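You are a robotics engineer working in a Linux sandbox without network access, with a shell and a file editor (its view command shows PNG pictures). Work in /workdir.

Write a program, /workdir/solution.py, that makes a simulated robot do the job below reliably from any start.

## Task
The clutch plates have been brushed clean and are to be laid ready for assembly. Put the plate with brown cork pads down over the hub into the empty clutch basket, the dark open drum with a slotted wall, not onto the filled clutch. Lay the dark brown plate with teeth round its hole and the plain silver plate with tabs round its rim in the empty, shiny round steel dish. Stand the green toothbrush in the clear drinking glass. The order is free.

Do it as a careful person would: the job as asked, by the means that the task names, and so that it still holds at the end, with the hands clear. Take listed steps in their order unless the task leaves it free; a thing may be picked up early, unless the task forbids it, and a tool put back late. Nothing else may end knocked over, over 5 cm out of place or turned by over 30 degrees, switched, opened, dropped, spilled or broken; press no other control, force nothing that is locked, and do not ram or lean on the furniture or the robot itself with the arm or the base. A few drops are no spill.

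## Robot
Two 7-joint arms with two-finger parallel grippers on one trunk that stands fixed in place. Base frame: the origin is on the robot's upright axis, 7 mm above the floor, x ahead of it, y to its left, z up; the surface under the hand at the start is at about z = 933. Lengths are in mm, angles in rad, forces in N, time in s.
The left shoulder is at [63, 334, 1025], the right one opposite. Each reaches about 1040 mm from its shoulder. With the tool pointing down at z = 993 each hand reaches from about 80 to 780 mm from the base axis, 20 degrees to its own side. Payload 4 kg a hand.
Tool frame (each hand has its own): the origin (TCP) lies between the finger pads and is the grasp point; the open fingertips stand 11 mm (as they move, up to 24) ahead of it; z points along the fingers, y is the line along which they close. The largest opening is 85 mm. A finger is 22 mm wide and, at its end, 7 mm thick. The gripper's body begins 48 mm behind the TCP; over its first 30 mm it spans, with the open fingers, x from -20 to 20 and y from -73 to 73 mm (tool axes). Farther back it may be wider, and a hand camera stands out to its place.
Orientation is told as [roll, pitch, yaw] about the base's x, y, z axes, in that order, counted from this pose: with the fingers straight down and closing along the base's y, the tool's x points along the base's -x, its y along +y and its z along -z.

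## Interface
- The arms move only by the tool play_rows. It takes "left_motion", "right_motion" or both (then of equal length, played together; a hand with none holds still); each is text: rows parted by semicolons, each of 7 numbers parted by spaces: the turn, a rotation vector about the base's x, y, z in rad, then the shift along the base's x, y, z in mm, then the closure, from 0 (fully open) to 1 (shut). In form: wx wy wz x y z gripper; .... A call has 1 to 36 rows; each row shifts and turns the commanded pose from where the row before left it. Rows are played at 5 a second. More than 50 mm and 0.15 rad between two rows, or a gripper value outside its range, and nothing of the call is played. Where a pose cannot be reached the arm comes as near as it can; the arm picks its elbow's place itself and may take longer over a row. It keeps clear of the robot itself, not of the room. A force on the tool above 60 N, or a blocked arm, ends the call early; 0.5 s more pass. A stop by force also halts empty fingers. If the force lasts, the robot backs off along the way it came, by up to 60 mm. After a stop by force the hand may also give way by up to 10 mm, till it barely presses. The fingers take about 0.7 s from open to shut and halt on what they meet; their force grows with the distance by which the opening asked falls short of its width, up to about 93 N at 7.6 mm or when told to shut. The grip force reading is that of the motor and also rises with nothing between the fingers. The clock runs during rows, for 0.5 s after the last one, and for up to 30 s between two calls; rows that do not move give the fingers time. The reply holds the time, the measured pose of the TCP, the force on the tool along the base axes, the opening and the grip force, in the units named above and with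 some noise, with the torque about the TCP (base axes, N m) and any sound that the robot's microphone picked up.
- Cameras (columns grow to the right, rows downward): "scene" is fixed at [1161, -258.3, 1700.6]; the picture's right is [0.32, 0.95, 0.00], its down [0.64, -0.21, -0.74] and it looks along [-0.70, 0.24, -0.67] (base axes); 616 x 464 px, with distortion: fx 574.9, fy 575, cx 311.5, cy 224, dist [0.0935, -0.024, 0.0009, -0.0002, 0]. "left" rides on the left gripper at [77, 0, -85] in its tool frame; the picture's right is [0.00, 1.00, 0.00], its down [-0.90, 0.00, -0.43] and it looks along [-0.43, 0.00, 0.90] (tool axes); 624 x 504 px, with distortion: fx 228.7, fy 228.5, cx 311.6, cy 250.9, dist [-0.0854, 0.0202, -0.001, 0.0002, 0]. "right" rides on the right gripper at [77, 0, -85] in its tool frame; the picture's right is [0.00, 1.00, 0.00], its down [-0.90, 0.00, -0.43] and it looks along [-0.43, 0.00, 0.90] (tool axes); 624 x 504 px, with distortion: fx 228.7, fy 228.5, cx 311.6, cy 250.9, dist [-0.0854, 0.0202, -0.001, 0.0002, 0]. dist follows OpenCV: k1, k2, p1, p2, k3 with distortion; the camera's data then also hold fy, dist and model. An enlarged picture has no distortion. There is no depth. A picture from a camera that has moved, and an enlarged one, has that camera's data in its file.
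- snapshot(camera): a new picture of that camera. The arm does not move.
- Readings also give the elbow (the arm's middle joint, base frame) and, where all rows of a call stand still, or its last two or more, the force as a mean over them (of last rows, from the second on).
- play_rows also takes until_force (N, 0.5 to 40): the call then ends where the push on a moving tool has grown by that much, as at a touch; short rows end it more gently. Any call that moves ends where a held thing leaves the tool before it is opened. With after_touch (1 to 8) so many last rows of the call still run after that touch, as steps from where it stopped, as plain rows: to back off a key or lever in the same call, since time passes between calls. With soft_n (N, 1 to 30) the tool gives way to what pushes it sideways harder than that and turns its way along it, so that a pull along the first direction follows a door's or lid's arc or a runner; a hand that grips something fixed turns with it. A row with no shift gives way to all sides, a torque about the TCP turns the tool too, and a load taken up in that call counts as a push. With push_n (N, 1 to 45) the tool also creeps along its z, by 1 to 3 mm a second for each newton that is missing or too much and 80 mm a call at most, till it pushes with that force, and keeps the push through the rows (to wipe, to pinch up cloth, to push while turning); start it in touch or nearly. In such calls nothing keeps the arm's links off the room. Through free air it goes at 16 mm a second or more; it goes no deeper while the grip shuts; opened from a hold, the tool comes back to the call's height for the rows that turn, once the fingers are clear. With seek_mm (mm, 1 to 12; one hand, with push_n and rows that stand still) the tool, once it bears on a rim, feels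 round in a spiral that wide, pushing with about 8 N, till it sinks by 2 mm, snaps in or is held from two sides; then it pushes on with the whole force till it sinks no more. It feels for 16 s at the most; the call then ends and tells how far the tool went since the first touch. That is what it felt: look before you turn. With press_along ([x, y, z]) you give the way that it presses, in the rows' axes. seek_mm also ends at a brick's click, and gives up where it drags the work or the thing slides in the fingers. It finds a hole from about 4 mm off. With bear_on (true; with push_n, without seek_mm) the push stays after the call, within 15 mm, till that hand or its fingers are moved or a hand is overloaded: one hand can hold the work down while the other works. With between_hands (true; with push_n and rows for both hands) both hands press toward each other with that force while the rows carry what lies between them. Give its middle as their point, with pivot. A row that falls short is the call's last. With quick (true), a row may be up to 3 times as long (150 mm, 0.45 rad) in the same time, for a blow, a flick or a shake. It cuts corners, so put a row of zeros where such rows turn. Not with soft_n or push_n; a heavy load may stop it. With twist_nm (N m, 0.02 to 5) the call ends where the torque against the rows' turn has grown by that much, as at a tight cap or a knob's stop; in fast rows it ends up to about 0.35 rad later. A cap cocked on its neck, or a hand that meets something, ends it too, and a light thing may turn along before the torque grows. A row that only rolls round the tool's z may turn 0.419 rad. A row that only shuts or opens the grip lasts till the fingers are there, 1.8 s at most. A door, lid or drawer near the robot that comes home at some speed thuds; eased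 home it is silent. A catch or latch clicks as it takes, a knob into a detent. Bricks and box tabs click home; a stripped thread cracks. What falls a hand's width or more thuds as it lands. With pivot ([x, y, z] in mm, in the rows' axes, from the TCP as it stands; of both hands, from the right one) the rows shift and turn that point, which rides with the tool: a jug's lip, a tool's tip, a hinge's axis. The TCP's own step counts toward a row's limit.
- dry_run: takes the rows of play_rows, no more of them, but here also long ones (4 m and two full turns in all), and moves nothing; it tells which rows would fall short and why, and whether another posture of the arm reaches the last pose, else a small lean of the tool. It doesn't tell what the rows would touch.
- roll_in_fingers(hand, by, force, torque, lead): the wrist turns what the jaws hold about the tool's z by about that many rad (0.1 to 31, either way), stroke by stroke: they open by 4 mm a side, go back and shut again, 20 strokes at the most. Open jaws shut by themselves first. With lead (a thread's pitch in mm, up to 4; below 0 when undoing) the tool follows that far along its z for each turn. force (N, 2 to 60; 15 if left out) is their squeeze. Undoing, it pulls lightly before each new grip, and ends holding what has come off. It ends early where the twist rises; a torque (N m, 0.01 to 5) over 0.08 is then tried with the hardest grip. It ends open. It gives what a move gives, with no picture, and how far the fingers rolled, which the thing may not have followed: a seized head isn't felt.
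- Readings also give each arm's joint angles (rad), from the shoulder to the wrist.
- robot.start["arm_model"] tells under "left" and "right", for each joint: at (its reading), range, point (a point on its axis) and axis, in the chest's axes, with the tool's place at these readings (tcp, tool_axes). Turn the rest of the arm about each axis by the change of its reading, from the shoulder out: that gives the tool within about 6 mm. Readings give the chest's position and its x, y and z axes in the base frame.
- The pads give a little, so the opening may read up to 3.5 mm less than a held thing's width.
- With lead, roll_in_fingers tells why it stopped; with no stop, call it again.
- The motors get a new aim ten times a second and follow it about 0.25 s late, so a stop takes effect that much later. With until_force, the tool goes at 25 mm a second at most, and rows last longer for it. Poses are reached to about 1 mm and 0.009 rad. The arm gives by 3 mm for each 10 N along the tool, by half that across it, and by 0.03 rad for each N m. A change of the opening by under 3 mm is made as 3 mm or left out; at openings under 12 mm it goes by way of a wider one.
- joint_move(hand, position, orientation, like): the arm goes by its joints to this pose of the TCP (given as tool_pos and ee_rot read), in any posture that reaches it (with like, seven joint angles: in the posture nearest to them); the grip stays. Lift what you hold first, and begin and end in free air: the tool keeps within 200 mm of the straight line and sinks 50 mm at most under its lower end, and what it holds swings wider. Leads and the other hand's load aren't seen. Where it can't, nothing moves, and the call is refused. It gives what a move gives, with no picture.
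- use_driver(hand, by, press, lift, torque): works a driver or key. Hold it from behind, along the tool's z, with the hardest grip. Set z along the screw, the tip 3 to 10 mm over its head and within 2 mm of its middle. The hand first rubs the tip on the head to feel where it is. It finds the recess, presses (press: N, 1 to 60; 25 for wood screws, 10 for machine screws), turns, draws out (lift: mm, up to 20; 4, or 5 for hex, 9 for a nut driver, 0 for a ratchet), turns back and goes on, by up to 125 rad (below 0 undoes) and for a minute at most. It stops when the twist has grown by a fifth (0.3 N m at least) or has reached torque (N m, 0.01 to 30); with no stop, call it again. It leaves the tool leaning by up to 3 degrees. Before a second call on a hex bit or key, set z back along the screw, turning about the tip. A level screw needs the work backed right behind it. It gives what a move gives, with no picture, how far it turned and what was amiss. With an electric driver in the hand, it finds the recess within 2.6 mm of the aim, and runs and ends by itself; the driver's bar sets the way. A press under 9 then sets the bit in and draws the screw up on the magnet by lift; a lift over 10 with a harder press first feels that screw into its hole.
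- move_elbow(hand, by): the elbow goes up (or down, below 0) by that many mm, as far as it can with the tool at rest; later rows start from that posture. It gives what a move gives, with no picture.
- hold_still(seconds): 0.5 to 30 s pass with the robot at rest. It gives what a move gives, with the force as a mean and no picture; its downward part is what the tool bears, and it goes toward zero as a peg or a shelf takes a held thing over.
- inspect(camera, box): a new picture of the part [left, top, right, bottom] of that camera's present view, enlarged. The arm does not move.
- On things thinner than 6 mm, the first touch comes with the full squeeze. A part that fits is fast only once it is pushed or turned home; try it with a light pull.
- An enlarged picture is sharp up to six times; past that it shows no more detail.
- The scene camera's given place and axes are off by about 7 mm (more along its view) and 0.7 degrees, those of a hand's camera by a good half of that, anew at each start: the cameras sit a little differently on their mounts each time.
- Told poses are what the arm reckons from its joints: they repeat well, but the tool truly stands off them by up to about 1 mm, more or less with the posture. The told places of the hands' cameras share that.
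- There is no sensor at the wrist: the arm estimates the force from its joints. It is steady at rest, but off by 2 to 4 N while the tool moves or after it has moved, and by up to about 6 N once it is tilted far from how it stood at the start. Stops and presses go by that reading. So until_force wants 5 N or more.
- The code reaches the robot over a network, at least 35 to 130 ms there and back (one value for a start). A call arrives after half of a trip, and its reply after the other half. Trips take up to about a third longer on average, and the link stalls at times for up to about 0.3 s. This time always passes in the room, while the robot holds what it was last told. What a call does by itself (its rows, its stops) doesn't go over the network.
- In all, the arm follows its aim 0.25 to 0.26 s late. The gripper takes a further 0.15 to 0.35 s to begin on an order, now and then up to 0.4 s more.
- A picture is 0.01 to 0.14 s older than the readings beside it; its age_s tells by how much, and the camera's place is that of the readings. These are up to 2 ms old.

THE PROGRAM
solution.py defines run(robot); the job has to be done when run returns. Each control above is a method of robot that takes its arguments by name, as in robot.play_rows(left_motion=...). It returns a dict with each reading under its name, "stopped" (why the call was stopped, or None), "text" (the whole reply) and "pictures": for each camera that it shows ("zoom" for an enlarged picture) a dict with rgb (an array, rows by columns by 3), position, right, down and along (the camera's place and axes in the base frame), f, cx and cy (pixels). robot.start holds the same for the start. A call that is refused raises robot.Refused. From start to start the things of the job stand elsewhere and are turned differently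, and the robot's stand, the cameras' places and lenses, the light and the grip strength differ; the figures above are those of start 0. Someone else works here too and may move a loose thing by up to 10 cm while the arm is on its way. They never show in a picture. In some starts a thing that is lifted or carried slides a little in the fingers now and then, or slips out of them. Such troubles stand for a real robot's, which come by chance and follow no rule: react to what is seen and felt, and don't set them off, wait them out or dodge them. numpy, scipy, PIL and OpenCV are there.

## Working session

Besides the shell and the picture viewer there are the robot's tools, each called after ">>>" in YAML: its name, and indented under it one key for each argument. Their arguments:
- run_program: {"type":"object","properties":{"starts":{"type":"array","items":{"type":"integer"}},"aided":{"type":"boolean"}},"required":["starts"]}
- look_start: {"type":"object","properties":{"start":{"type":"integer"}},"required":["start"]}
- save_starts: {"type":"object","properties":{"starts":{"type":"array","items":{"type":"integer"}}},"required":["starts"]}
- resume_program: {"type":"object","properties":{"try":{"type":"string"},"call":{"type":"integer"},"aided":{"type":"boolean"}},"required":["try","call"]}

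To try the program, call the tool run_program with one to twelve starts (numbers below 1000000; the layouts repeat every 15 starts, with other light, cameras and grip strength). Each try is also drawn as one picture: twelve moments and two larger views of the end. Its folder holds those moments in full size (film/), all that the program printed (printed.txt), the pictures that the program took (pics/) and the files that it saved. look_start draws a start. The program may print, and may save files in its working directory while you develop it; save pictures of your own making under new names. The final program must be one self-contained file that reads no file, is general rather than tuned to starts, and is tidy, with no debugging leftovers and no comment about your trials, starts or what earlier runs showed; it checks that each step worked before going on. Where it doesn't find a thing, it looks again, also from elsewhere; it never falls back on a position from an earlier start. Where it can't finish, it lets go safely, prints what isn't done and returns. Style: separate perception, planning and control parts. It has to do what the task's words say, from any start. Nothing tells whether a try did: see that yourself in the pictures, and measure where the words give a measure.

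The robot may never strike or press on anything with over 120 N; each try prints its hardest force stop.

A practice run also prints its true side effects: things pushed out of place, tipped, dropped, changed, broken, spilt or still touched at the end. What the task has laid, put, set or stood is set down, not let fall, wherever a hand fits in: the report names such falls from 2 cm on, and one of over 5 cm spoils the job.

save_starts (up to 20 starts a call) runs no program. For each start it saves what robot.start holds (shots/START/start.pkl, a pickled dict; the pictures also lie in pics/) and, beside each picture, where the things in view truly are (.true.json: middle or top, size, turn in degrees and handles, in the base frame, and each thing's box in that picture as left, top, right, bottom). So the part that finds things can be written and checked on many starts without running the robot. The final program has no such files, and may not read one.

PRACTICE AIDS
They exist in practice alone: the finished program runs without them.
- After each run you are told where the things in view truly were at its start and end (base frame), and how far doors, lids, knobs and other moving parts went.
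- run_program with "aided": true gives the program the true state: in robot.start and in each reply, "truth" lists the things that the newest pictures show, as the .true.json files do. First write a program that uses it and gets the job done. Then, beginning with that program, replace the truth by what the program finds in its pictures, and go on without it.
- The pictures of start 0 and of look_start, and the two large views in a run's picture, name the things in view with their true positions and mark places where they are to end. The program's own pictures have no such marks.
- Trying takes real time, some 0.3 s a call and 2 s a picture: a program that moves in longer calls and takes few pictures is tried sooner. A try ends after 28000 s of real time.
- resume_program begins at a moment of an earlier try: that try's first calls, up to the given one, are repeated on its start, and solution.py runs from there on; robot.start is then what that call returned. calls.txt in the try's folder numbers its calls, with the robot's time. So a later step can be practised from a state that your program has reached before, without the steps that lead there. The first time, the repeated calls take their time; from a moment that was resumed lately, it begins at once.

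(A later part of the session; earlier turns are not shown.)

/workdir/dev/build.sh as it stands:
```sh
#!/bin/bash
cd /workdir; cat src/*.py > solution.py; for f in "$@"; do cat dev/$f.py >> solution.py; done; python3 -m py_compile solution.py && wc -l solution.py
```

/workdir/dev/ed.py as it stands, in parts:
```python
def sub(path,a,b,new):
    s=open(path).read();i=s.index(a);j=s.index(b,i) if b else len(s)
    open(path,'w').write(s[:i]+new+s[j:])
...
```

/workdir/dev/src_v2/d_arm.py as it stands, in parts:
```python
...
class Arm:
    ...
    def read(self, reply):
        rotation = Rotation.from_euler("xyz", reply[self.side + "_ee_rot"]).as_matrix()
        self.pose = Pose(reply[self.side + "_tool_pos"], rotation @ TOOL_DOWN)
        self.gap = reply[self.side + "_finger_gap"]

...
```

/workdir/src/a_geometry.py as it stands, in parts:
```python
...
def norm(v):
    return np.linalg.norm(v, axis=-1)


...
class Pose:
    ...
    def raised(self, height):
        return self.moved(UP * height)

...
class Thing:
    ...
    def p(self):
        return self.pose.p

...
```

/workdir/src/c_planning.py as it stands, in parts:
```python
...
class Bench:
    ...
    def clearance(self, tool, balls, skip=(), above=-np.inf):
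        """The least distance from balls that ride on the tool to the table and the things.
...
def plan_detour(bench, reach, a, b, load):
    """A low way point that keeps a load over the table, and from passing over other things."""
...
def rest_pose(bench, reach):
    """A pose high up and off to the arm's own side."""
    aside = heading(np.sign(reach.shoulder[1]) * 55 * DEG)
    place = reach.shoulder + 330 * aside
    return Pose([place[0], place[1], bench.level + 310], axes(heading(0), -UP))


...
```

```bash
cd /workdir && cat src/c_planning.py src/d_arm.py
```

```text
# ======================================================================================
# Planning
# ======================================================================================

CAMERA_IN_TOOL = np.array([77.0, 0.0, -85.0])
RING = {CORK: (29.1, 50.0), TABBED: (29.1, 50.0), TOOTHED: (24.5, 50.0)}
PINCH_PITCHES = {CORK: (45, 35, 25, 12), TABBED: (45, 55), TOOTHED: (45, 55)}
DEEP_PITCHES = (30, 40, 20, 50)
AZIMUTH_STEP = {CORK: 60, TABBED: 60, TOOTHED: 15}
GRIP_DEPTH = 9.0
BRUSH_OPENING, NUDGE_OPENING = 27.0, 66.0


def prism_distance(across, above):
    outside = np.hypot(np.maximum(across, 0), np.maximum(above, 0))
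    return outside + np.minimum(np.maximum(across, above), 0)


def post(radius, top):
    return lambda q: prism_distance(norm(q[:, :2]) - radius, q[:, 2] - top)


def box(half_x, half_y, top):
    return lambda q: prism_distance(np.max(abs(q[:, :2]) - (half_x, half_y), 1), q[:, 2] - top)


def rod(half, height, radius):
    return lambda q: norm(q - np.clip(q, (-half, 0, height), (half, 0, height))) - radius


def wall(foot, rim, top):
    def distance(q):
        radius = np.interp(q[:, 2], (0, top), (foot, rim))
        return prism_distance(abs(norm(q[:, :2]) - radius) - 2, q[:, 2] - top)
    return distance


SOLIDS = {
    CORK: [post(56, 4)], TABBED: [post(56, 2)], TOOTHED: [post(50, 2)],
    BASKET: [post(55, WALL_TOP), post(26.5, 29.2), post(19, HUB_TOP)],
    DISH: [wall(62, 74, 42), post(64, DISH_FLOOR)], GLASS: [wall(31, 38.5, GLASS_TOP + 1)],
    BRUSH: [rod(BRUSH_HALF, 7, 8)],
}


def load_balls(load):
    """A held thing as balls in the tool frame."""
    if load.kind == BRUSH:
        centres = np.linspace((6 - BRUSH_HALF, 0, BRUSH_AXIS), (BRUSH_HALF, 0, BRUSH_AXIS), 32)
        radius = 6.0
    else:
        rings = [arc(radius, 0, spacing=5) for radius in np.arange(47.5, RING[load.kind][0], -5)]
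        if load.kind != TOOTHED:
            rings.append(repeated(6, arc(53, 0, -10, 10, spacing=5)))
        centres, radius = np.vstack(rings)[:, :3] + UP * 2.5, 2.5
    return np.c_[load.pose.world(centres * load.scale), np.full(len(centres), radius)]


class Bench:
    """What is known of the table top and the things on it.

    A thing that is absent has been lifted, or was not seen where it is listed.
    """

    def __init__(self, level):
        self.level = level
        self.things, self.absent = {}, set()
        self.blocks = []

    def put(self, thing):
        self.things[thing.kind] = thing
        self.absent.discard(thing.kind)

    def add_block(self, pose, size):
        self.blocks = [block for block in self.blocks if norm(block[0].p - pose.p) > 130]
        self.blocks.append((pose, size))

    def set_level(self, level):
        self.level = level
        for kind, thing in self.things.items():
            if kind not in PLATES and not self.at_goal(kind):
                self.things[kind] = thing.at(thing.pose.raised(level - thing.p[2]))

    def at_goal(self, kind, within=45.0):
        """Whether a thing was last known to be over or in its goal."""
        thing, goal = self.things.get(kind), self.things.get(GOALS.get(kind))
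        return bool(thing and goal) and norm((thing.p - goal.p)[:2]) < within

    def is_laid(self, plate):
        """Whether a plate lies right down in its goal."""
        within, height = (6, 9) if plate.kind == CORK else (22, DISH_FLOOR + 14)
        return self.at_goal(plate.kind, within) and plate.p[2] < self.level + height

    def is_on_block(self, thing):
        """Whether a thing is a plate that lies flat and raised, but not on one of the goals."""
        return (thing.kind in PLATES and thing.p[2] > self.level + 28 and thing.pose.tilt < 5 * DEG
                and all(norm((thing.p - other.p)[:2]) > 70 for other in self.things.values()
                        if other.kind in GOALS.values()))

    def edge_ahead(self, plate, direction):
        """The way from a plate's middle to that edge of its block which lies in this direction.

        None if there is no such edge, or if the plate would have to go along the brink of another.
        """
        for pose, size in self.blocks:
            place, along = pose.local(plate.p), direction @ pose.R
            axis = np.argmax(abs(along[:2]))
            if box(*size)(place[None])[0] < 5 and abs(along[axis]) > 0.96:
                sign = np.sign(along[axis])
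                way = max(size[axis] - sign * place[axis], 1.0)
                end = place + along * max(way - 12, 0)
                if size[1 - axis] - max(abs(place[1 - axis]), abs(end[1 - axis])) > min(way, 22):
                    return pose.R[:, axis] * sign * way
        return None

    def beyond_things(self, place):
        """How far a place lies outside the span of the things, where the table is sure to be."""
        corners = [thing.p for thing in self.things.values()]
        for pose, size in self.blocks:
            corners += [pose.world(np.multiply(size, (*signs, 0)))
                        for signs in itertools.product((-1, 1), repeat=2)]
        hull = cv2.convexHull(np.float32(corners)[:, :2].copy())
        return max(0.0, -cv2.pointPolygonTest(hull, place[:2].tolist(), True))

    def leads_away(self, place, direction):
        """Whether a direction leads away from all the things, to where the table may end."""
        middle = np.mean([thing.p for thing in self.things.values()], 0)
        return unit((place - middle)[:2]) @ unit(direction[:2]) > 0.75

    def clearance(self, tool, balls, skip=(), above=-np.inf):
        """The least distance from balls that ride on the tool to the table and the things.

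        The table and the blocks are left out if their tops are not above the given height.
        """
        centres, radii = tool.world(balls[:, :3]), balls[:, 3]
        least = np.min(centres[:, 2] - radii) - self.level if self.level > above else np.inf
        for pose, size in self.blocks:
            if pose.p[2] + size[2] > above:
                least = min(least, np.min(box(*size)(pose.local(centres)) - radii))
        for thing in self.things.values():
            if thing.kind not in skip and thing.kind not in self.absent:
                q = thing.pose.local(centres) / thing.scale
                for solid in SOLIDS[thing.kind]:
                    least = min(least, np.min(solid(q) * thing.scale - radii))
        return least


class Reach:
    """One arm's reach, with the elbow taken to be up."""

    NEAR, FAR = 300.0, 722.0

    def __init__(self, start, side):
        model = start["arm_model"][side]
        joints = np.array(model["point"])
        self.shoulder = np.append(joints[0, :2], joints[1, 2]) + start["chest position"]
        self.upper = norm(joints[3] - joints[1])
        self.fore = norm(joints[5] - joints[3])
        self.hand = norm(model["tcp"] - joints[5])

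    def wrist(self, tool):
        return tool.p - self.hand * tool.R[:, 2] - self.shoulder

    def posture(self, tool):
        """The wrist's distance from the shoulder, its bend and its twist."""
        wrist = self.wrist(tool)
        span, line = norm(wrist), unit(wrist)
        cosine = (span ** 2 + self.fore ** 2 - self.upper ** 2) / (2 * span * self.fore)
        drop = np.arccos(np.clip(cosine, -1, 1))
        forearm = axes(UP, line) @ turn([0, -drop, 0])
        bend = swing(forearm[:, 2], tool.R[:, 2])
        return span, norm(bend), turn_vector((turn(bend) @ forearm).T @ tool.R)[2]

    def strain(self, *tools):
        """How awkward these poses are: near 0 when easy, infinite when out of reach."""
        worst = 0.0
        for tool in tools:
            span, bend, twist = self.posture(tool)
            wrist = self.wrist(tool)
            if not (self.NEAR < span < self.FAR and bend < 1.95 and abs(twist) < 2.95
                    and wrist[0] > 60 and norm(wrist[:2]) > 140):
                return np.inf
            worst = max(worst, ((span - 520) / 200) ** 4 + (twist / 2.6) ** 4
                        + ((bend - 1.0) / 1.0) ** 4 + (bearing(wrist) / 1.4) ** 4)
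        return worst

    def within(self, tool):
        """The pose, shifted level as far as is needed to bring the wrist into reach."""
        wrist = self.wrist(tool)
        span = np.clip(norm(wrist), self.NEAR - 10, self.FAR + 4)
        level = np.sqrt(max(span ** 2 - wrist[2] ** 2, 1.0))
        return tool.moved((level - norm(wrist[:2])) * heading(bearing(wrist)))

    def line(self, a, b, step, angle):
        """Poses from a to b in small steps, twisting the way that the wrist can."""
        lean = swing(a.R[:, 2], b.R[:, 2])
        spin = turn_vector((turn(lean) @ a.R).T @ b.R)[2]
        twist = self.posture(b)[2] - self.posture(a)[2]
        spin = twist + wrap(spin - twist)
        count = int(np.ceil(max(1, norm(b.p - a.p) / step, np.hypot(norm(lean), spin) / angle)))
        return [self.within(Pose(a.p + (b.p - a.p) * t, turn(lean * t) @ a.R @ turn(UP * spin * t)))
                for t in np.arange(1, count) / count] + [b]


def plan_detour(bench, reach, a, b, load):
    """A low way point that keeps a load over the table, and from passing over other things."""
    shadow = np.array([[0, 0, 0, 60.0]])

    def risk(place):
        room = bench.clearance(Pose(place), shadow, [GOALS[load.kind]], bench.level)
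        return np.clip(-room / 8, 0, 5) + bench.beyond_things(place) / 12

    def cost(via):
        corners = [np.append((tool @ load.pose).p[:2], bench.level) for tool in (a, via, b)]
        return 30 * reach.strain(via) + sum(
            norm(end - start) * (1 + np.mean([*map(risk, np.linspace(start, end, 12))]))
            for start, end in itertools.pairwise(corners))

    line = reach.line(a, b, 20, 0.12)
    aside = heading(bearing(b.p - a.p) + np.pi / 2)
    vias = []
    for share, offset in itertools.product((0.5, 0.35, 0.65), sorted(range(-160, 161, 20), key=abs)):
        tool = line[int(share * len(line))]
        tool = tool.turned(swing((tool @ load.pose).R[:, 2], UP), tool.p)
        vias.append(tool.moved(aside * offset).raised(min(a.p[2], b.p[2]) - tool.p[2]))
    return min(vias, key=cost)


def plan_route(bench, reach, a, b, balls, load):
    """Way points from a to b: straight where that is clear, else up, across and down."""
    corners = [a, b]
    if load and norm((b.p - a.p)[:2]) > 120:
        corners.insert(1, plan_detour(bench, reach, a, b, load))
    margin = min(18.0, bench.clearance(a, balls) - 1, bench.clearance(b, balls) - 1)
    for level in min(a.p[2], b.p[2]) + np.arange(0, 260, 10):
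        high = [corner.raised(max(0.0, level - corner.p[2])) for corner in corners]
        path = high[:1] + [tool for ends in itertools.pairwise(high)
                           for tool in reach.line(*ends, 20, 0.12)]
        if all(bench.clearance(tool, balls) > max(margin, 6.0) for tool in path):
            break
        margin = min(18.0, margin + 4)
    return high + [b]


def rest_pose(bench, reach):
    """A pose high up and off to the arm's own side."""
    aside = heading(np.sign(reach.shoulder[1]) * 55 * DEG)
    place = reach.shoulder + 330 * aside
    return Pose([place[0], place[1], bench.level + 310], axes(heading(0), -UP))


def view_pose(point, azimuth, pitch, distance, aim, beside):
    """A tool pose whose camera sees the point, by aim toward the fingers and by beside off them."""
    ahead = heading(azimuth)
    R = axes(ahead, ahead * np.sin(pitch) - UP * np.cos(pitch))
    ray = R @ unit([-np.sin(aim), np.tan(beside), np.cos(aim)])
    return Pose(point - distance * ray - R @ CAMERA_IN_TOOL, R)


def plan_view(bench, reach, point, balls, aside=0, pitch=15, distance=200, aim=14, beside=0):
    """The possible view of a point that comes nearest to the one asked for (in degrees)."""
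    outward = bearing(point - reach.shoulder)
    changes = itertools.product((0, -25, 25, -50, 50, -80, 80), (0, -12, 12, -24, 24, 36),
                                (0, 30, 60, 100))
    for d_aside, d_pitch, d_distance in sorted(changes, key=lambda c: np.abs(c) @ (1, 2, 0.6)):
        tool = view_pose(point, outward + (aside + d_aside) * DEG, (pitch + d_pitch) * DEG,
                         distance + d_distance, aim * DEG, beside * DEG)
        if reach.strain(tool) < np.inf and bench.clearance(tool, balls) > 25:
            return tool
    return None


@dataclass
class Grip:
    """How a thing is taken.

    hold is the tool's pose in the thing's frame, with the fingertips level with its underside;
    they are meant to sink by depth below that. edge is the way to the edge of the thing's block,
    if it has to be drawn out over it first.
    """

    hold: Pose
    opening: float
    squeeze: float
    cost: float
    depth: float = 0.0
    edge: np.ndarray = None

    def on(self, thing, height=0.0):
        return thing.pose @ self.hold.raised(height)


def pinch_pose(corner, ahead, pitch, width):
    """The tool pitched toward ahead, camera on that side, its pads' lowest edge at corner."""
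    R = axes(ahead, ahead * np.sin(pitch) - UP * np.cos(pitch))
    return Pose(corner - R @ [-11 * np.sign(pitch), 0, fingertip(width)], R)


def ring_grips(plate, pitches, depth, cost):
    """Grips across the ring between two tabs, with one finger in the hole and one outside."""
    for rank, pitch in enumerate(np.multiply(pitches, DEG)):
        behind = depth * np.tan(pitch)
        chord = min(behind + depth / np.tan(pitch), 22 / np.cos(pitch))
        inner, outer = np.multiply(RING[plate.kind], plate.scale)
        width = outer - np.sqrt(inner ** 2 - chord ** 2 / 4)
        for azimuth, side in itertools.product(range(30, 390, AZIMUTH_STEP[plate.kind]), (-90, 90)):
            ahead = heading((azimuth + side) * DEG)
            corner = heading(azimuth * DEG) * (outer - width / 2) + ahead * (behind - chord / 2)
            yield Grip(pinch_pose(corner, ahead, pitch, width), width + (6 if depth else 9),
                       width - 6.5, cost + 0.5 * rank, depth), plate.pose.R @ heading(azimuth * DEG)


def plate_grips(bench, plate):
    """Deep grips where the fingertips can get below the plate, and pinches where they can't.

    Flat fingertips ride up over so thin an edge; the corners of a pitched tool bite on it.
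    """
    for grip, outward in ring_grips(plate, DEEP_PITCHES, GRIP_DEPTH, 0.0):
        if plate.pose.tilt < 5 * DEG:
            grip.edge = bench.edge_ahead(plate, outward)
            if grip.edge is not None:
                grip.cost += norm(grip.edge) / 20 + 5 * bench.leads_away(plate.p, grip.edge)
                yield grip
        elif bench.clearance(grip.on(plate, -GRIP_DEPTH), hand_balls(grip.opening)[0],
                             [plate.kind]) > 0:
            yield grip
    for grip, _ in ring_grips(plate, PINCH_PITCHES[plate.kind], 0.0, 10.0):
        yield grip


def brush_grips():
    """Pinches across the handle or else the neck or the head, with the camera toward the head."""
    places = ((4, 13), (-6, 13), (18, 10), (30, 7.5), (44, 6.5), (76, 12))
    for (along, width), play, pitch, roll, skew in itertools.product(
            places, (14, 8), (-25, -12, 0, 12), (0, -9, 9), (0, -10, 10)):
        middle = np.array([along, 0.0, 0.0])
        hold = pinch_pose(middle, heading(skew * DEG), pitch * DEG, width)
        hold = hold.turned([roll * DEG, 0, 0], middle + UP * BRUSH_AXIS).raised(abs(roll) * 0.3)
        cost = (abs(along - 4) / 16 + (14 - play) / 5 + abs(pitch + 25) / 40
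                + abs(roll) / 3 + abs(skew) / 6)
        yield Grip(hold, width + play + abs(skew) / 3, width - 6.5, cost)


def lowest_clear(bench, tool, balls, skip):
    """The tool pose lowered until the balls come within 4 mm of something."""
    for step in (16, 4, 1):
        while bench.clearance(tool.raised(-step), balls, skip) > 4:
            tool = tool.raised(-step)
    return tool


def basket_releases(bench, load):
    """Tool poses that hold the plate over the hub with its tabs above the slots."""
    basket = bench.things[BASKET]
    held = load.pose.inverse()
    for k in range(6):
        plate = basket.pose @ Pose(UP * (HUB_TOP * basket.scale - 6), turn(UP * k * np.pi / 3))
        yield plate @ held


def dish_releases(bench, load):
    """Tool poses that hold the plate as low in the dish as the hand fits, far edge down."""
    dish = bench.things[DISH]
    others = [kind for kind in bench.things if kind != DISH]
    held = load.pose.inverse()
    ahead = heading(bearing(held.R[:, 2]))
    inward = -heading(bearing(held.world([-11, 0, fingertip(22)])))
    balls = np.vstack([*hand_balls(34), load_balls(load)])
    tries = []
    for lean, unpitch, shift in itertools.product((0, 4, 8), (0, 4, 8), (0, 3, 6)):
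        tilt = (np.cross(UP, inward) * lean + np.cross(UP, ahead) * unpitch) * DEG
        plate = Pose(dish.p + unit(2 * inward + ahead) * shift + UP * 70, turn(tilt))
        tries.append((lowest_clear(bench, plate @ held, balls, others), lean + unpitch + shift))
    best, _ = min(tries, key=lambda entry: (entry[0] @ load.pose).p[2] + entry[1] / 2)
    return [best.turned(UP * angle, dish.p) for angle in np.arange(0, 360, 10) * DEG]


def glass_releases(bench, load):
    """Tool poses that stand the handle on the glass's floor, leaning toward the far rim."""
    glass = bench.things[GLASS]
    held = load.pose.inverse()
    end = np.array([6 - BRUSH_HALF, 0, BRUSH_AXIS]) * load.scale
    others = [kind for kind in bench.things if kind != GLASS]
    hand = np.vstack(hand_balls(BRUSH_OPENING - 4))
    for lean in np.arange(30, 8, -2) * DEG:
        R = turn([0, lean - np.pi / 2, 0])
        foot = glass.p + np.array([-18, 0, GLASS_FLOOR + 6]) * glass.scale
        tool = Pose(foot - R @ end, R) @ held
        if bench.clearance(tool, hand, others) > 4:
            break
    return [tool.turned(UP * angle, glass.p) for angle in np.arange(0, 360, 10) * DEG]


def way_in(bench, load, release):
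    """Poses by which the load comes down to its release."""
    if load.kind == BRUSH:
        lean = heading(bearing((release @ load.pose).R[:, 0]))
        return [release.moved(UP * 98 * bench.things[GLASS].scale + lean * 14)]
    if load.kind == CORK:
        return [release.raised(18)]
    return [release.moved(UP * 46 - heading(bearing(release.R[:, 0])) * 20), release.raised(36)]


RELEASES = {BASKET: basket_releases, DISH: dish_releases, GLASS: glass_releases}


def crowding(clearance, least):
    return np.inf if clearance < least else 2.0 * np.exp((least - clearance) / 6)


def plan_release(bench, reach, load, near=None):
    """The easiest tool pose at which to let the load go, and its cost."""
    goal = GOALS[load.kind]
    skip = [goal] + [kind for kind in GOALS if GOALS[kind] == goal]
    hand = np.vstack(hand_balls(34))
    best, least = None, np.inf
    for tool in RELEASES[goal](bench, load):
        cost = reach.strain(tool, *way_in(bench, load, tool))
        if near is not None:
            cost += 20 * tool.angle_to(near)
        if cost < least:
            cost += crowding(bench.clearance(tool, hand, skip), 6.0)
        if cost < least:
            best, least = tool, cost
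    return best, least


def plan_nudge(bench, reach, plate):
    """How to press on a plate that hangs on the basket, and a turn that takes it past the slots."""
    opening = NUDGE_OPENING * plate.scale
    hand = np.vstack(hand_balls(opening))
    period = OUTLINES[CORK].period
    sweep = np.copysign(1.1 * period, wrap(bench.things[BASKET].pose.yaw - plate.pose.yaw, period))
    top = plate.p + UP * (3 + fingertip(opening) + 40 * np.sin(plate.pose.tilt))

    def cost(tool):
        tools = [tool.turned(UP * angle, top) for angle in np.linspace(0, sweep, 5)]
        room = min(bench.clearance(other, hand, [CORK, BASKET]) for other in tools)
        slope = abs(tool.R[:, 1] @ plate.pose.R[:, 2])
        return reach.strain(*tools, tool.raised(55)) + crowding(room, 3.0) - 10 * slope

    presses = [Pose(top, axes(heading(yaw), -UP)) for yaw in np.arange(0, 360, 15) * DEG]
    return min(presses, key=cost), sweep


def plan_grip(bench, reach, thing, avoid=()):
    """The easiest grip from which the thing can also be put in its place, and its cost."""
    options = []
    for grip in brush_grips() if thing.kind == BRUSH else plate_grips(bench, thing):
        tools = [grip.on(thing), grip.on(thing, -grip.depth)]
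        if grip.edge is not None:
            tools[1] = tools[1].moved(grip.edge - 8 * unit(grip.edge))
        cost = grip.cost + reach.strain(*tools, grip.on(thing, 60), tools[1].raised(60))
        if cost < np.inf:
            fingers, rest = hand_balls(grip.opening)
            room = min(min(bench.clearance(tool, fingers, [thing.kind], thing.p[2] + 10),
                           bench.clearance(tool, rest, [thing.kind])) for tool in tools)
            cost += crowding(room, 3.0)
            cost += sum(1.5 for tool in avoid if tool.angle_to(tools[0]) < 0.15)
            options.append((cost, grip))
    best, least, known = None, np.inf, {}
    for cost, grip in sorted(options, key=lambda option: option[0]):
        if cost >= least:
            break
        load = thing.at(grip.hold.inverse())
        key = tuple(np.round(np.r_[load.p, 20 * load.pose.R[:, 0 if thing.kind == BRUSH else 2]]))
        if key not in known:
            known[key] = plan_release(bench, reach, load)[1]
        if cost + known[key] < least:
            best, least = grip, cost + known[key]
    return best, least


# ======================================================================================
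# Control
# ======================================================================================

TOOL_DOWN = np.diag([-1.0, 1.0, -1.0])
WIDE_OPEN = 85.0


class Setback(Exception):
    """A step did not work. The task may be taken up again."""


class Impasse(Setback):
    """A setback that is likely to come again as long as nothing changes."""


class OutOfReach(Setback):
    """The arm fell short of a pose."""


class Arm:
    """Moves one arm, and keeps its measured pose, its commanded pose and what it holds."""

    def __init__(self, robot, side):
        self.robot, self.side = robot, side
        self.reach = Reach(robot.start, side)
        self.read(robot.start)
        self.aim, self.opening = self.pose, min(self.gap, WIDE_OPEN)
        self.load = None

    def read(self, reply):
        rotation = Rotation.from_euler("xyz", reply[self.side + "_ee_rot"]).as_matrix()
        self.pose = Pose(reply[self.side + "_tool_pos"], rotation @ TOOL_DOWN)
        self.gap = reply[self.side + "_finger_gap"]

    def holds(self):
        return self.gap > self.opening + 2.5

    def balls(self):
        parts = hand_balls(self.opening)
        return np.vstack(parts + (load_balls(self.load),) if self.load else parts)

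    def play(self, poses, **options):
        """Go through closely spaced poses. Tells whether a touch ended the move."""
        for first in range(0, len(poses), 36):
            rows, last = [], self.aim
            for pose in poses[first:first + 36]:
                row = [*turn_vector(pose.R @ last.R.T), *(pose.p - last.p),
                       1 - self.opening / WIDE_OPEN]
                rows.append(" ".join(f"{value:.5f}" for value in row))
                last = pose
            reply = self.robot.play_rows(**{self.side + "_motion": ";".join(rows)}, **options)
            self.read(reply)
            stop, short = reply["stopped"], any("out of reach" in key for key in reply)
            self.aim = self.pose if stop or short or "push_n" in options else last
            if short:
                raise OutOfReach("the arm fell short of a pose")
            if stop and "as much as was asked" not in stop:
                raise Setback(stop.split(";")[0])
            if stop:
                return True
        return False

    def move(self, *goals, step=None, **options):
        """Go along straight lines, more slowly with a load."""
        step = step or (28.0 if self.load else 44.0)
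        poses = [self.aim]
        for goal in goals:
            for finer in (1, 1.5, 2.5, 5):
                line = self.reach.line(poses[-1], goal, step / finer, 0.14 / finer)
                if norm(np.diff([pose.p for pose in poses[-1:] + line], axis=0)).max() < 49:
                    break
            poses += line
        return self.play(poses[1:], **options)

    def travel(self, bench, goal):
        """Go over the things to a pose; by the joints, if the arm can't in a straight line."""
        try:
            self.move(*plan_route(bench, self.reach, self.aim, goal, self.balls(), self.load))
        except OutOfReach:
            high = [self.reach.within(pose.raised(max(0.0, bench.level + 260 - pose.p[2])))
                    for pose in (self.aim, goal)]
            for pose in high:
                self.swing_to(pose)
            self.move(goal)

    def swing_to(self, goal):
        """Go by the joints, into whichever posture reaches the goal."""
        orientation = Rotation.from_matrix(goal.R @ TOOL_DOWN).as_euler("xyz")
        self.read(self.robot.joint_move(hand=self.side, position=goal.p.tolist(),
                                        orientation=orientation.tolist()))
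        self.aim = self.pose

    def settle(self, goal):
        """Go to a pose close by, aiming off by as much as the arm hangs back."""
        for _ in range(3):
            if norm(goal.p - self.pose.p) < 0.35 and self.pose.angle_to(goal) < 0.005:
                break
            aim = Pose(self.aim.p + goal.p - self.pose.p, goal.R @ self.pose.R.T @ self.aim.R)
            self.move(aim, step=5)

    def feel(self, goal, step=1.5, force=6.0):
        """Creep toward a pose. Tells whether the tool touched something on the way.

        The force reading drifts, so a stop counts only if another go gets no further.
        """
        for go in range(8):
            before = self.pose
            if not self.move(goal, step=step, until_force=force):
                return False
            if go and norm(goal.p - before.p) - norm(goal.p - self.pose.p) < 0.5:
                break
        return True

    def set_fingers(self, opening, pose=None):
        self.opening = opening
        self.play([pose or self.aim] * 3)
```

```bash
cd /workdir && cat src/e_job.py; cat dev/troute.py dev/x_drop.py dev/ed.py
```

```text
def enlarge(robot, camera, pose, point, radius):
    """A new picture of a level disc round a point, by a camera that stands at this pose."""
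    lens = robot.start["pictures"][camera]
    rim = pose.local(point + radius * heading(np.arange(16) * np.pi / 8))
    pixels = rim[:, :2] / np.maximum(rim[:, 2:], 10) * lens["f"] + (lens["cx"], lens["cy"])
    size = np.array(lens["rgb"].shape[1::-1])
    low = np.clip(pixels.min(0), 0, size - 40)
    part = np.r_[low, np.clip(pixels.max(0), low + 40, size)].astype(int).tolist()
    return robot.inspect(camera=camera, box=part)["pictures"]["zoom"]


class Eye:
    """An arm's camera, and where it truly sits against its told place."""

    def __init__(self, robot, arm):
        self.robot, self.arm = robot, arm
        self.mount = arm.pose.inverse() @ camera_pose(robot.start["pictures"][arm.side])
        self.correction, self.calibrated = Pose(np.zeros(3)), False

    def view(self, point, radius):
        picture = enlarge(self.robot, self.arm.side, self.arm.pose @ self.mount, point, radius)
        hand = np.vstack(hand_balls(self.arm.gap, webbed=False))
        return View(picture, self.correction, self.in_room(hand))

    def from_afar(self, thing):
        """A view by the scene camera, for a thing that the hand hides from its own."""
        pose = camera_pose(self.robot.start["pictures"]["scene"])
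        radius = OUTLINES[thing.kind].radius + 40
        picture = enlarge(self.robot, "scene", pose, middle_of(thing), radius)
        return View(picture, Pose(np.zeros(3)), self.in_room(self.arm.balls()))

    def in_room(self, balls):
        return np.c_[self.arm.pose.world(balls[:, :3]), balls[:, 3]]

    def past_load(self, view):
        """The view with what the arm holds masked as well."""
        if self.arm.load:
            view.hide(self.in_room(load_balls(self.arm.load)))
        return view

    def close_up(self, thing, margin):
        return self.past_load(self.view(middle_of(thing), OUTLINES[thing.kind].radius + margin))


class Scout:
    """Takes the hand cameras round the table and keeps the bench up to date."""

    NOMINAL_LEVEL = 938.0
    GRID = [(400, 250), (700, 250), (700, -50), (400, -50), (400, -350), (700, -350),
            (950, -50), (950, 250), (550, 450), (550, -600), (550, 100), (550, -200)]
    CALIBRATION_VIEWS = [dict(aside=70, pitch=12, distance=170),
                         dict(aside=35, pitch=48, distance=170, aim=8),
                         dict(pitch=0, distance=260, aim=0),
                         dict(aside=-35, pitch=48, distance=170, aim=8),
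                         dict(aside=-70, pitch=12, distance=170)]

    def __init__(self, robot, arms):
        self.arms = arms
        self.eyes = {arm: Eye(robot, arm) for arm in arms}
        self.bench = Bench(self.NOMINAL_LEVEL)
        self.level_known = False
        self.resting = set()

    def travel(self, arm, goal):
        """Take an arm to a pose over the table, with the other one out of its way."""
        for other in self.arms:
            if other is not arm:
                self.rest(other)
        self.resting.discard(arm)
        arm.travel(self.bench, goal)

    def rest(self, arm):
        if arm not in self.resting:
            arm.travel(self.bench, rest_pose(self.bench, arm.reach))
            self.resting.add(arm)

    def face(self, arm, point, **how):
        """Turn a camera on a point: this arm's if it can. Returns that eye, or None."""
        if arm.load:
            how.update(beside=-np.copysign(30, arm.load.p[1]), aim=0)
        for looker in [arm] if arm.load else sorted(self.arms, key=lambda other: other is not arm):
            tool = plan_view(self.bench, looker.reach, point, looker.balls(), **how)
            if tool is not None:
                self.travel(looker, tool)
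                return self.eyes[looker]
        return None

    def heights(self, kind, view):
        """Between which heights a thing may seem to stand, if its size is not quite known."""
        level = self.bench.level
        doubt = 0.07 * (view.pose.p[2] - level) + (3 if self.level_known else 10)
        return level - doubt, level + doubt + (55 if kind in PLATES else 0)

    def note(self, match):
        """Enter a thing on the bench; what stands on the table is scaled to do so."""
        thing, level = match.thing, self.bench.level
        if thing.pose.tilt < 2.5 * DEG:
            thing = thing.at(thing.pose.flat())
        if not thing.askew and (thing.kind not in PLATES or thing.p[2] < level + 12):
            thing = match.view.at_level(thing, level)
        self.bench.put(thing)
        return thing

    def scan(self, arm, place, kinds):
        """Look over the table round a place. Returns the kinds found there."""
        point = np.array([*place[:2], self.bench.level])
        eye = self.face(arm, point, distance=380, aim=6)
        if not eye:
            return set()
        wide = eye.past_load(eye.view(point, 220))
        leads = []
        for kind in kinds:
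            guess = self.bench.things.get(kind, Thing(kind, None)).at(Pose(point))
            leads += [refine(wide, thing)
                      for thing in search(wide, guess, 190, self.heights(kind, wide), guess.askew)]
        seen = []
        for lead in sorted(filter(is_likely, leads), key=lambda match: -match.support):
            thing = lead.thing
            if all(norm((thing.p - other.thing.p)[:2]) > 40 for other in seen):
                seen += filter(None, [identify(eye.close_up(thing, 30), thing)])
        found = set()
        for match in seen:
            if match.thing.kind not in found and self.is_real(arm, match):
                found.add(self.note(match).kind)
        return found

    def is_real(self, arm, match):
        """Whether a match that might be chance is seen at the same place from another side."""
        thing = match.thing
        if thing.kind == BRUSH or (OUTLINES[thing.kind].period and thing.pose.tilt < 5 * DEG):
            return True
        aside = wrap(bearing(thing.p - match.view.pose.p) - bearing(thing.p - arm.reach.shoulder))
        other = self.sight(arm, thing, aside=-np.copysign(45, aside), pitch=30, distance=220)
        return bool(other) and norm(other.thing.p - thing.p) < 16

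    def survey(self, arm):
        """Look over the table, place by place, until all things and blocks have been seen."""
        missing = {*GOALS, *GOALS.values()}
        for place in self.GRID:
            if missing:
                missing -= self.scan(arm, place, sorted(missing))
        self.calibrate(arm)
        for thing in filter(self.bench.is_on_block, list(self.bench.things.values())):
            self.locate(arm, thing.kind)

    def sight(self, arm, thing, **how):
        """Look closely at where a thing should be."""
        eye = self.face(arm, middle_of(thing), **how)
        if not eye:
            return None
        view = eye.close_up(thing, 28)
        return recognise(view, thing, 25, self.heights(thing.kind, view))

    def examine(self, arm, thing):
        """A thing's match where it should be, or None. A fallen brush needs several views."""
        match = self.sight(arm, thing, **(dict(pitch=30, distance=230) if arm.load else {}))
        if match and thing.kind == BRUSH and thing.askew:
            views = [match.view, *self.side_views(arm, match.thing.p, 60, 130)]
            match.thing = place_bar(views, match.thing, self.bench.level)
        return match if match and match.thing else None

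    def side_views(self, arm, point, aside, radius):
        """Slanting views of a point from the left and from the right."""
        eyes = (self.face(arm, point, aside=angle, pitch=35, distance=280, aim=5)
                for angle in (aside, -aside))
        return [eye.view(point, radius) for eye in eyes if eye]

    def locate(self, arm, kind):
        """Find where a thing is now; if it is not where it was, look round for it."""
        bench, known = self.bench, self.bench.things.get(kind)
        match = known and self.examine(arm, known)
        places = self.GRID
        if known:
            places = sorted([known.p[:2], *places], key=lambda place: norm(place - known.p[:2]))
        for place in places[:3] if arm.load else places:
            if not match and self.scan(arm, place, [kind]):
                match = self.examine(arm, bench.things[kind])
        if not match:
            if known:
                bench.things[kind] = known.at(known.pose, askew=kind in GOALS)
            raise Impasse(f"the {kind} was not found")
        thing = self.note(match)
        self.map_block(arm, thing)
        return thing

    def map_block(self, arm, thing):
        """If a thing is a plate that lies on a block, enter that on the bench."""
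        if self.bench.is_on_block(thing) and (eye := self.face(arm, thing.p)):
            self.bench.add_block(*find_block(eye.view(thing.p, 120), thing, self.bench.level))

    def calibrate(self, arm):
        """Find the camera's true mount and the table's height from views round the basket."""
        eye = self.eyes[arm]
        if eye.calibrated:
            return
        if BASKET not in self.bench.things:
            self.locate(arm, BASKET)
        basket = self.bench.things[BASKET]
        matches = [self.sight(arm, basket, **how) for how in self.CALIBRATION_VIEWS
                   if plan_view(self.bench, arm.reach, middle_of(basket), arm.balls(), **how)]
        matches = [match for match in matches if match]
        miss = np.inf
        if len(matches) >= 4:
            basket = matches[0].thing
            matches = [turned_like(match, basket) for match in matches]
            basket, change, miss = adjust(basket, matches, freedom(scale=0.05, mount=(4, 0.007)), 3)
        if miss > 1.2:
            self.locate(arm, BASKET)
            raise Setback("the views of the basket do not agree")
        eye.correction, eye.calibrated = eye.correction @ change, True
        self.bench.things[BASKET] = basket
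        self.bench.set_level(basket.p[2])
        self.level_known = True


class Worker:
    """Picks each thing up and puts it in its place, checking every step."""

    def __init__(self, robot):
        self.robot = robot
        self.arms = [Arm(robot, side) for side in ("left", "right")]
        self.scout = Scout(robot, self.arms)
        self.bench = self.scout.bench
        self.taken_from = self.afar = None
        self.failed_grips = {kind: [] for kind in GOALS}

    @property
    def eye(self):
        return self.scout.eyes[self.arm]

    def attempt(self, kind):
        """Tell whether a thing is in its place; if it is not, try once to put it there."""
        self.scout.calibrate(self.arm)
        covered = kind == CORK and self.bench.at_goal(CORK, 70)
        if not covered:
            self.find_goal(kind)
        if kind == BRUSH and self.bench.at_goal(BRUSH, 110) and self.brush_stands():
            return True
        thing = self.scout.locate(self.arm, kind)
        if kind in PLATES and self.bench.is_laid(thing):
            return True
        if kind == CORK and self.bench.at_goal(CORK, 20):
            self.ease_in(thing)
            return False
        arm = self.handier_arm(thing)
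        if arm is not self.arm:
            self.arm = arm
            self.scout.calibrate(arm)
            self.find_goal(kind)
            thing = self.scout.locate(arm, kind)
        self.pick(thing)
        self.place()
        return False

    def handier_arm(self, thing):
        """The arm at work, unless the other one has it much easier."""
        return min(self.arms, key=lambda arm: (0 if arm is self.arm else 2.0) + plan_grip(
            self.bench, arm.reach, thing, self.failed_grips[thing.kind])[1])

    def pick(self, thing):
        arm, failed = self.arm, self.failed_grips[thing.kind]
        grip, _ = plan_grip(self.bench, arm.reach, thing, failed)
        if grip is None:
            raise Impasse(f"there is no room to grip the {thing.kind}")
        arm.opening = grip.opening
        self.scout.travel(arm, grip.on(thing, 60))
        thing = self.look_again(thing).thing
        failed.append(grip.on(thing))
        if arm.feel(grip.on(thing, 20 if thing.kind == BRUSH else 14), step=5, force=10):
            raise Setback("something is in the hand's way")
        thing = self.touch_down(thing, grip)
        if grip.edge is not None:
            thing = self.draw_over_edge(thing, grip)
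        self.taken_from = arm.pose.raised(1.0 if thing.kind == BRUSH else 0.0)
        arm.set_fingers(grip.squeeze, self.taken_from)
        if not arm.holds():
            raise Setback(f"the fingers missed the {thing.kind}")
        arm.load = thing.at(arm.pose.inverse() @ thing.pose, askew=True)
        self.bench.absent.add(thing.kind)
        arm.move(arm.aim.raised(10 + grip.depth), step=3)
        self.check_load()
        failed.pop()

    def look_again(self, thing):
        """Match a thing that lies under the open hand; if it lies flat, at its known level."""
        view = self.eye.close_up(thing, 15)
        match = recognise(view, thing, 10, thing.p[2] + np.array([-8, 8]), shown=0.3)
        if not match or norm(match.thing.p - thing.p) > 14:
            raise Setback(f"the {thing.kind} has moved")
        match = turned_like(match, thing)
        if thing.pose.tilt < 2.5 * DEG:
            match.thing = view.at_level(match.thing.at(match.thing.pose.flat()), thing.p[2])
        return match

    def touch_down(self, thing, grip):
        """Lower the open fingers onto what the thing lies on, which tells its height and size."""
        arm = self.arm
        match = self.look_again(thing)
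        thing = match.thing
        for clear in (14 if thing.kind == BRUSH else 6, 3):
            arm.settle(grip.on(thing, clear))
            touched = arm.feel(grip.on(thing, -GRIP_DEPTH))
            error = arm.pose.p[2] - grip.on(thing).p[2]
            if error > 5.5:
                raise Setback(f"the fingers came down on top of the {thing.kind}")
            if not touched or (thing.askew and abs(error) > 2):
                break
            thing = match.view.at_level(match.thing, thing.p[2] + error)
            if norm(grip.on(thing).p - arm.pose.p) < 1.5:
                break
        return thing

    def draw_over_edge(self, plate, grip):
        """Draw a plate out by its hole, bit by bit, until the fingers sink beside its block."""
        arm, start, outward = self.arm, plate.p, unit(grip.edge)
        for _ in range(20):
            left = (start + grip.edge - plate.p) @ outward
            if arm.pose.p[2] < grip.on(plate, -grip.depth / 2).p[2] or left < 9:
                return plate
            step = np.clip(left - 16, 4, 9)
            arm.move(grip.on(plate, 0.2).moved(outward * (step + 5)), step=3)
            plate = self.look_again(plate.at(plate.pose.moved(outward * step))).thing
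            arm.settle(grip.on(plate, 1.5))
            arm.feel(grip.on(plate, -grip.depth))
        raise Setback(f"the {plate.kind} could not be drawn over the edge")

    def check_load(self):
        """Make sure that the load is held, and see how."""
        arm = self.arm
        if not arm.holds():
            raise Setback(f"the {arm.load.kind} is not in the fingers")
        if arm.load.kind in PLATES:
            held = arm.load.at(arm.pose @ arm.load.pose)
            match = follow(self.eye.view(held.p, 70), held)
            if not match:
                raise Setback(f"the {held.kind} does not sit right in the fingers")
            arm.load = held.at(arm.pose.inverse() @ match.thing.pose)

    def plan_release(self, near=None):
        release, _ = plan_release(self.bench, self.arm.reach, self.arm.load, near)
        if release is None:
            raise Setback(f"the {GOALS[self.arm.load.kind]} is out of reach")
        return release

    def find_goal(self, kind):
        """Locate a thing's goal; the glass, which the hand will hide, in the scene camera too."""
        goal, self.afar = self.scout.locate(self.arm, GOALS[kind]), None
        if goal.kind == GLASS:
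            self.afar = recognise(self.eye.from_afar(goal), goal, 35, goal.p[2] + np.array([-8, 8]))
        return goal

    def sees_goal(self):
        """Whether the load's goal is still where it was found."""
        if self.afar:
            return bool(follow_goal(self.eye.from_afar(self.afar.thing), self.afar.thing))
        goal = self.bench.things[GOALS[self.arm.load.kind]]
        goal = follow_goal(self.eye.close_up(goal, 10), goal)
        if goal and goal.kind == BASKET:
            self.bench.put(goal)
        return bool(goal)

    def bring_down(self, watchful):
        """Bring the load to where it can be let go. False if its goal is not there."""
        arm = self.arm
        release = self.plan_release()
        self.scout.travel(arm, way_in(self.bench, arm.load, release)[0])
        self.check_load()
        if watchful and not self.sees_goal():
            return False
        release = self.plan_release(release)
        way = way_in(self.bench, arm.load, release)
        arm.move(*way, step=6)
        arm.feel(release, step=5, force=8)
        if arm.pose.p[2] > release.p[2] + 5 or (watchful and not self.sees_goal()):
            arm.move(*way[::-1], step=10)
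            return False
        if arm.load.kind == CORK:
            self.line_up(release)
        return True

    def line_up(self, release):
        """Bring the held plate's middle and tabs exactly over the hub and the slots."""
        arm = self.arm
        for _ in range(3):
            self.check_load()
            release = self.plan_release(release)
            now, wanted = arm.pose @ arm.load.pose, release @ arm.load.pose
            if norm((wanted.p - now.p)[:2]) < 0.4 and abs(wrap(wanted.yaw - now.yaw)) < 0.007:
                break
            arm.settle(release)

    def place(self):
        arm = self.arm
        kind, watchful = arm.load.kind, True
        for _ in range(3):
            if self.bring_down(watchful):
                break
            before = self.bench.things[GOALS[kind]]
            watchful = norm(self.find_goal(kind).p - before.p) > 8
        else:
            raise Setback(f"the {kind} could not be brought into the {GOALS[kind]}")
        self.let_go({CORK: 4.5, BRUSH: 10}.get(kind, 8))
        back = -arm.aim.R[:, 2] * 45 + UP * 15 if kind == BRUSH else UP * 45
        arm.move(arm.reach.within(arm.aim.moved(back)), step=12)
        arm.opening = WIDE_OPEN

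    def let_go(self, wider):
        arm = self.arm
        pose = arm.pose @ arm.load.pose
        if not arm.holds():
            pose = pose.flat().raised(self.taken_from.p[2] - arm.pose.p[2])
        self.bench.put(arm.load.at(pose.flat() if arm.load.kind in PLATES else pose))
        arm.load = None
        arm.set_fingers(arm.gap + wider)

    def brush_stands(self):
        glass = self.bench.things[GLASS]
        views = self.scout.side_views(self.arm, glass.p + UP * 80, 40, 100)
        return bool(views) and standing_share(views, glass) > 0.85

    def ease_in(self, plate):
        """With both fingertips on a plate that hangs on the basket, turn it until it drops in."""
        arm, basket = self.arm, self.bench.things[BASKET]
        basket = follow_goal(self.eye.close_up(basket, 10), basket) or basket
        press, sweep = plan_nudge(self.bench, arm.reach, plate)
        arm.opening = NUDGE_OPENING * plate.scale
        self.scout.travel(arm, press.raised(55))
        arm.feel(press.raised(8), step=5, force=10)
        if arm.feel(press.raised(-12)):
            pressed = arm.pose.raised(-1.5)
            centred = pressed.moved((basket.p - plate.p) * (1, 1, 0))
            arm.move(pressed, *(centred.turned(UP * angle, basket.p)
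                                for angle in np.linspace(0, sweep, 28)), step=2)
        arm.move(arm.aim.raised(60), step=12)
        arm.opening = WIDE_OPEN

    def recover(self):
        """After a setback: put back what is still held, and get clear."""
        arm = self.arm
        with suppress(Setback, self.robot.Refused):
            if arm.load and arm.holds():
                if norm(arm.pose.p - self.taken_from.p) > 30:
                    self.scout.travel(arm, self.taken_from.raised(40))
                arm.feel(self.taken_from, step=4)
        with suppress(Setback, self.robot.Refused):
            if arm.load:
                self.let_go(6 if arm.holds() else 13)
        with suppress(Setback, self.robot.Refused):
            if self.bench.clearance(arm.pose, arm.balls()) < 40:
                arm.move(arm.reach.within(arm.aim.raised(60)), step=12)
        arm.opening = WIDE_OPEN

    def work_at(self, kind, attempts):
        """Try to put a thing in its place. Returns None if it is there, else what went wrong."""
        trouble, impasses = "it did not stay there", 0
        for _ in range(attempts):
            try:
                if self.attempt(kind):
                    return None
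            except (Setback, self.robot.Refused) as setback:
                trouble, impasses = str(setback), impasses + isinstance(setback, Impasse)
                print(f"{kind}: {trouble}")
                self.recover()
            if impasses > 1:
                break
        return trouble


def run(robot):
    worker = Worker(robot)
    with suppress(Setback, robot.Refused):
        worker.scout.survey(worker.arm)
    undone = dict.fromkeys(GOALS)
    for attempts in (8, 5):
        undone = {kind: trouble for kind in undone if (trouble := worker.work_at(kind, attempts))}
    for arm in worker.arms:
        with suppress(Setback, robot.Refused):
            worker.scout.rest(arm)
    for kind, trouble in undone.items():
        print(f"Not done: the {kind} is not in the {GOALS[kind]} ({trouble}).")
    if not undone:
        print("Done.")
__name__='x';exec(open('/workdir/dev/tplan.py').read())
ims=[]
for s in range(15):
    st,b=load(s);R=Reach(st,'left');im=np.full((300,400,3),255,np.uint8)
    P=lambda p:(int(200-p[1]*.4),int(300-(p[0]-200)*.4))
    for po,z in b.blocks: cv2.fillPoly(im,[np.array([P(po.world([z[0]*i,z[1]*j,0])) for i,j in((1,1),(1,-1),(-1,-1),(-1,1))])],(200,200,200))
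    lo=b.blocks[1][0];sg=np.sign(lo.R[0,0]);cv2.line(im,P(lo.world([-185*sg,-900,0])),P(lo.world([-185*sg,900,0])),(0,0,0))
    for k,r in((DISH,74),(GLASS,39),(BASKET,55)): cv2.circle(im,P(b.things[k].p),int(r*.4),(0,0,0))
    txt=[]
    for k,col in zip(GOALS,((255,0,0),(0,0,255),(0,150,200),(0,160,0))):
        t=b.things[k];g,_=plan_grip(b,R,t)
        if g is None: txt.append('-');continue
        if g.edge is not None: t=t.at(t.pose.moved(g.edge-14*unit(g.edge)))
        ld=t.at(g.hold.inverse());b.absent.add(k);rel,_=plan_release(b,R,ld);a=g.on(t,10)
        r=plan_route(b,R,a,way_in(b,ld,rel)[0],np.vstack([*hand_balls(20),load_balls(ld)]),ld)
        for u,v in itertools.pairwise([a]+r):
            for i,q in enumerate(R.line(u,v,28,.14)):
                q=q@ld.pose;cv2.circle(im,P(q.p),2,col,-1)
                if k==BRUSH and i%3==0: cv2.line(im,P(q.world([-94,0,0])),P(q.world([94,0,0])),col)
        txt.append('%d'%((r[0]@ld.pose).p[2]-b.level));b.put(t.at(rel@ld.pose))
    cv2.putText(im,'%d: '%s+' '.join(txt),(5,15),0,.5,(0,0,0));ims.append(im)
ims.append(ims[0]*0);cv2.imwrite('dev/a.png',np.vstack([np.hstack(ims[i:i+4]) for i in range(0,16,4)]))
# experiment: let each thing go once, somewhere on its way
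_rng=np.random.default_rng();_done=set();_tr=Arm.travel;_LIMIT=900
def _drop(self,bench,goal):
    if not self.load or self.load.kind in _done: return _tr(self,bench,goal)
    _done.add(self.load.kind)
    way=[self.aim]+plan_route(bench,self.reach,self.aim,goal,self.balls(),self.load)
    path=[t for a,b in itertools.pairwise(way) for t in self.reach.line(a,b,20,.12)]
    want=_rng.uniform(30,min(190,norm((goal.p-self.aim.p)[:2])))
    far=[norm(((t@self.load.pose).p-(self.aim@self.load.pose).p)[:2])>want for t in path]
    self.play(path[:(far+[True]).index(True)+1]);o=self.opening
    self.set_fingers(self.gap+12);self.set_fingers(o)
    raise Setback('FORCED DROP at %d'%want)
Arm.travel=_drop
def sub(path,a,b,new):
    s=open(path).read();i=s.index(a);j=s.index(b,i) if b else len(s)
    open(path,'w').write(s[:i]+new+s[j:])
def rep(path,a,b):
    s=open(path).read();assert s.count(a)==1,(a,s.count(a));open(path,'w').write(s.replace(a,b))
A,B,C,D,E=['/workdir/src/'+n+'.py' for n in ('a_geometry','b_perception','c_planning','d_arm','e_job')]
```

```bash
cd /workdir && cat > /tmp/e.py <<'EOF'
exec(open('/workdir/dev/ed.py').read())
sub(C,'def plan_route(','def rest_pose(','''def plan_leg(bench, reach, a, b, balls):
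    """The ends of the line between two poses, raised as far as it takes to clear the things."""
    margin = min(18.0, bench.clearance(a, balls) - 1, bench.clearance(b, balls) - 1)
    for level in min(a.p[2], b.p[2]) + np.arange(0, 260, 10):
        ends = [end.raised(max(0.0, level - end.p[2])) for end in (a, b)]
        line = ends[:1] + reach.line(*ends, 20, 0.12)
        if all(bench.clearance(tool, balls) > max(margin, 6.0) for tool in line):
            break
        margin = min(18.0, margin + 4)
    return ends


def plan_route(bench, reach, a, b, balls, load):
    """Way points from a to b: straight where that is clear, else up, across and down."""
    way = [a]
    if load and norm((b.p - a.p)[:2]) > 120:
        way += plan_leg(bench, reach, a, plan_detour(bench, reach, a, b, load), balls)
    way += plan_leg(bench, reach, way[-1], b, balls)
    return [tool for last, tool in itertools.pairwise(way) if norm(tool.p - last.p) > 0.1] + [b]


''')
EOF
python3 /tmp/e.py && dev/build.sh && cat dev/tplan.py && python3 dev/troute.py; cat shots/0/pics/000_scene.true.json | head -c 3000
```

```text
1805 solution.py
exec(open('/workdir/dev/data.py').read())
NAMES={'cork-lined clutch plate':CORK,'tabbed clutch plate':TABBED,'toothed clutch plate':TOOTHED,'empty clutch basket':BASKET,'steel parts dish':DISH,'green toothbrush':BRUSH,'tumbler':GLASS}
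def load(s):
    L=[]
    for q in (s,s+15):
      for f in glob.glob(f'shots/{q}/pics/*.true.json'): L=json.load(open(f))['things']+L
    T={}
    for o in L:
        k=NAMES.get(o['name'])
        if 'offcut' in o['name']: k='sq' if o['size'][2]>47 else 'lo'
        if k: T[k]=Thing(k,Pose(o['centre'][:2]+[o['foot_top_z'][0]],turn(UP*o['yaw']*DEG)),o['size'][0]/111.6 if k==CORK else o['size'][1]/109.6 if k==BASKET else 1)
    st=pickle.load(open(f'shots/{s}/start.pkl','rb'))
    b=Bench(T[CORK].p[2]);b.things=T
    if BASKET not in T: T[BASKET]=Thing(BASKET,Pose([707,42,b.level],turn(UP*28*DEG)),T[CORK].scale)
    if 'sq' not in T: T['sq']=Thing('sq',Pose(T[TABBED].p+[30,8,-50]))
    b.add_block(T.pop('sq').pose,(66,66,50));b.add_block(T.pop('lo').pose,(81,46,45))
    return st,b
def plan(b,R,k,brief=False):
    r={h:plan_grip(b,R[h],b.things[k]) for h in R};h=min(r,key=lambda h:r[h][1]+2*(h=='right'));g,c=r[h]
    if g is None: return k[:6]+' NONE'
    ld=b.things[k].at(g.hold.inverse());rel,c2=plan_release(b,R[h],ld)
    f=lambda T:'%d@%d'%(180.5-T.tilt/DEG,bearing(T.R[:,0])/DEG)
    P=rel@ld.pose
    return '%s %.1f %s%s>%s h%d t%d'%(h[0],c,f(g.on(b.things[k])),'' if g.edge is None else ' e%d'%(bearing(g.edge)/DEG),f(rel),P.p[2]-b.level,P.tilt/DEG)
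if __name__=='__main__':
  for s in range(15):
    st,b=load(s);R={h:Reach(st,h) for h in('left','right')};t=time.time()
    out=[plan(b,R,k) for k in GOALS]
    print(s,'%.1fs'%(time.time()-t),' | '.join(out))
{"time_s": 0.0, "things": [{"name": "cork-lined clutch plate", "centre": [695.0, 202.0, 935.0], "size": [105.0, 97.0, 3.0], "yaw": 35.0, "tilt": 0, "foot_top_z": [933.0, 936.0], "box": [458, 302, 524, 356]}, {"name": "clutch basket", "top": [562.0, 66.0, 936.0], "size": [99.0, 99.0], "yaw": -94.0}, {"name": "toothed clutch plate", "centre": [477.0, -128.0, 979.0], "size": [100.0, 100.0, 2.0], "yaw": -94.0, "tilt": 0, "foot_top_z": [978.0, 980.0], "box": [228, 244, 287, 287]}, {"name": "steel parts dish", "centre": [718.0, 15.0, 954.0], "size": [150.0, 146.0, 42.0], "yaw": -94.0, "tilt": 0, "foot_top_z": [933.0, 975.0], "box": [342, 315, 446, 407]}, {"name": "tabbed clutch plate", "centre": [515.0, 242.0, 984.0], "size": [112.0, 104.0, 2.0], "yaw": -94.0, "tilt": 0, "foot_top_z": [983.0, 985.0], "box": [430, 208, 491, 251]}, {"name": "green toothbrush", "centre": [382.0, 206.0, 940.0], "size": [189.0, 13.0, 14.0], "yaw": 118.0, "tilt": 0, "foot_top_z": [933.0, 947.0], "box": [377, 182, 437, 232]}, {"name": "tumbler", "centre": [475.0, -292.0, 979.0], "size": [80.0, 78.0, 92.0], "yaw": 57.0, "tilt": 0, "foot_top_z": [933.0, 1025.0], "box": [129, 251, 187, 323]}, {"name": "wood offcut", "centre": [477.0, -128.0, 955.0], "size": [160.0, 90.0, 45.0], "yaw": -4.0, "tilt": 0, "foot_top_z": [933.0, 978.0], "box": [226, 231, 294, 322]}, {"name": "wood offcut", "centre": [545.0, 248.0, 958.0], "size": [130.0, 130.0, 50.0], "yaw": -94.0, "tilt": 0, "foot_top_z": [933.0, 983.0], "box": [421, 212, 525, 291]}, {"name": "empty clutch basket", "centre": [562.0, 66.0, 958.0], "size":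 [102.0, 103.0, 50.0], "yaw": -94.0, "tilt": 0, "foot_top_z": [933.0, 983.0], "box": [350, 258, 411, 312]}]}
```

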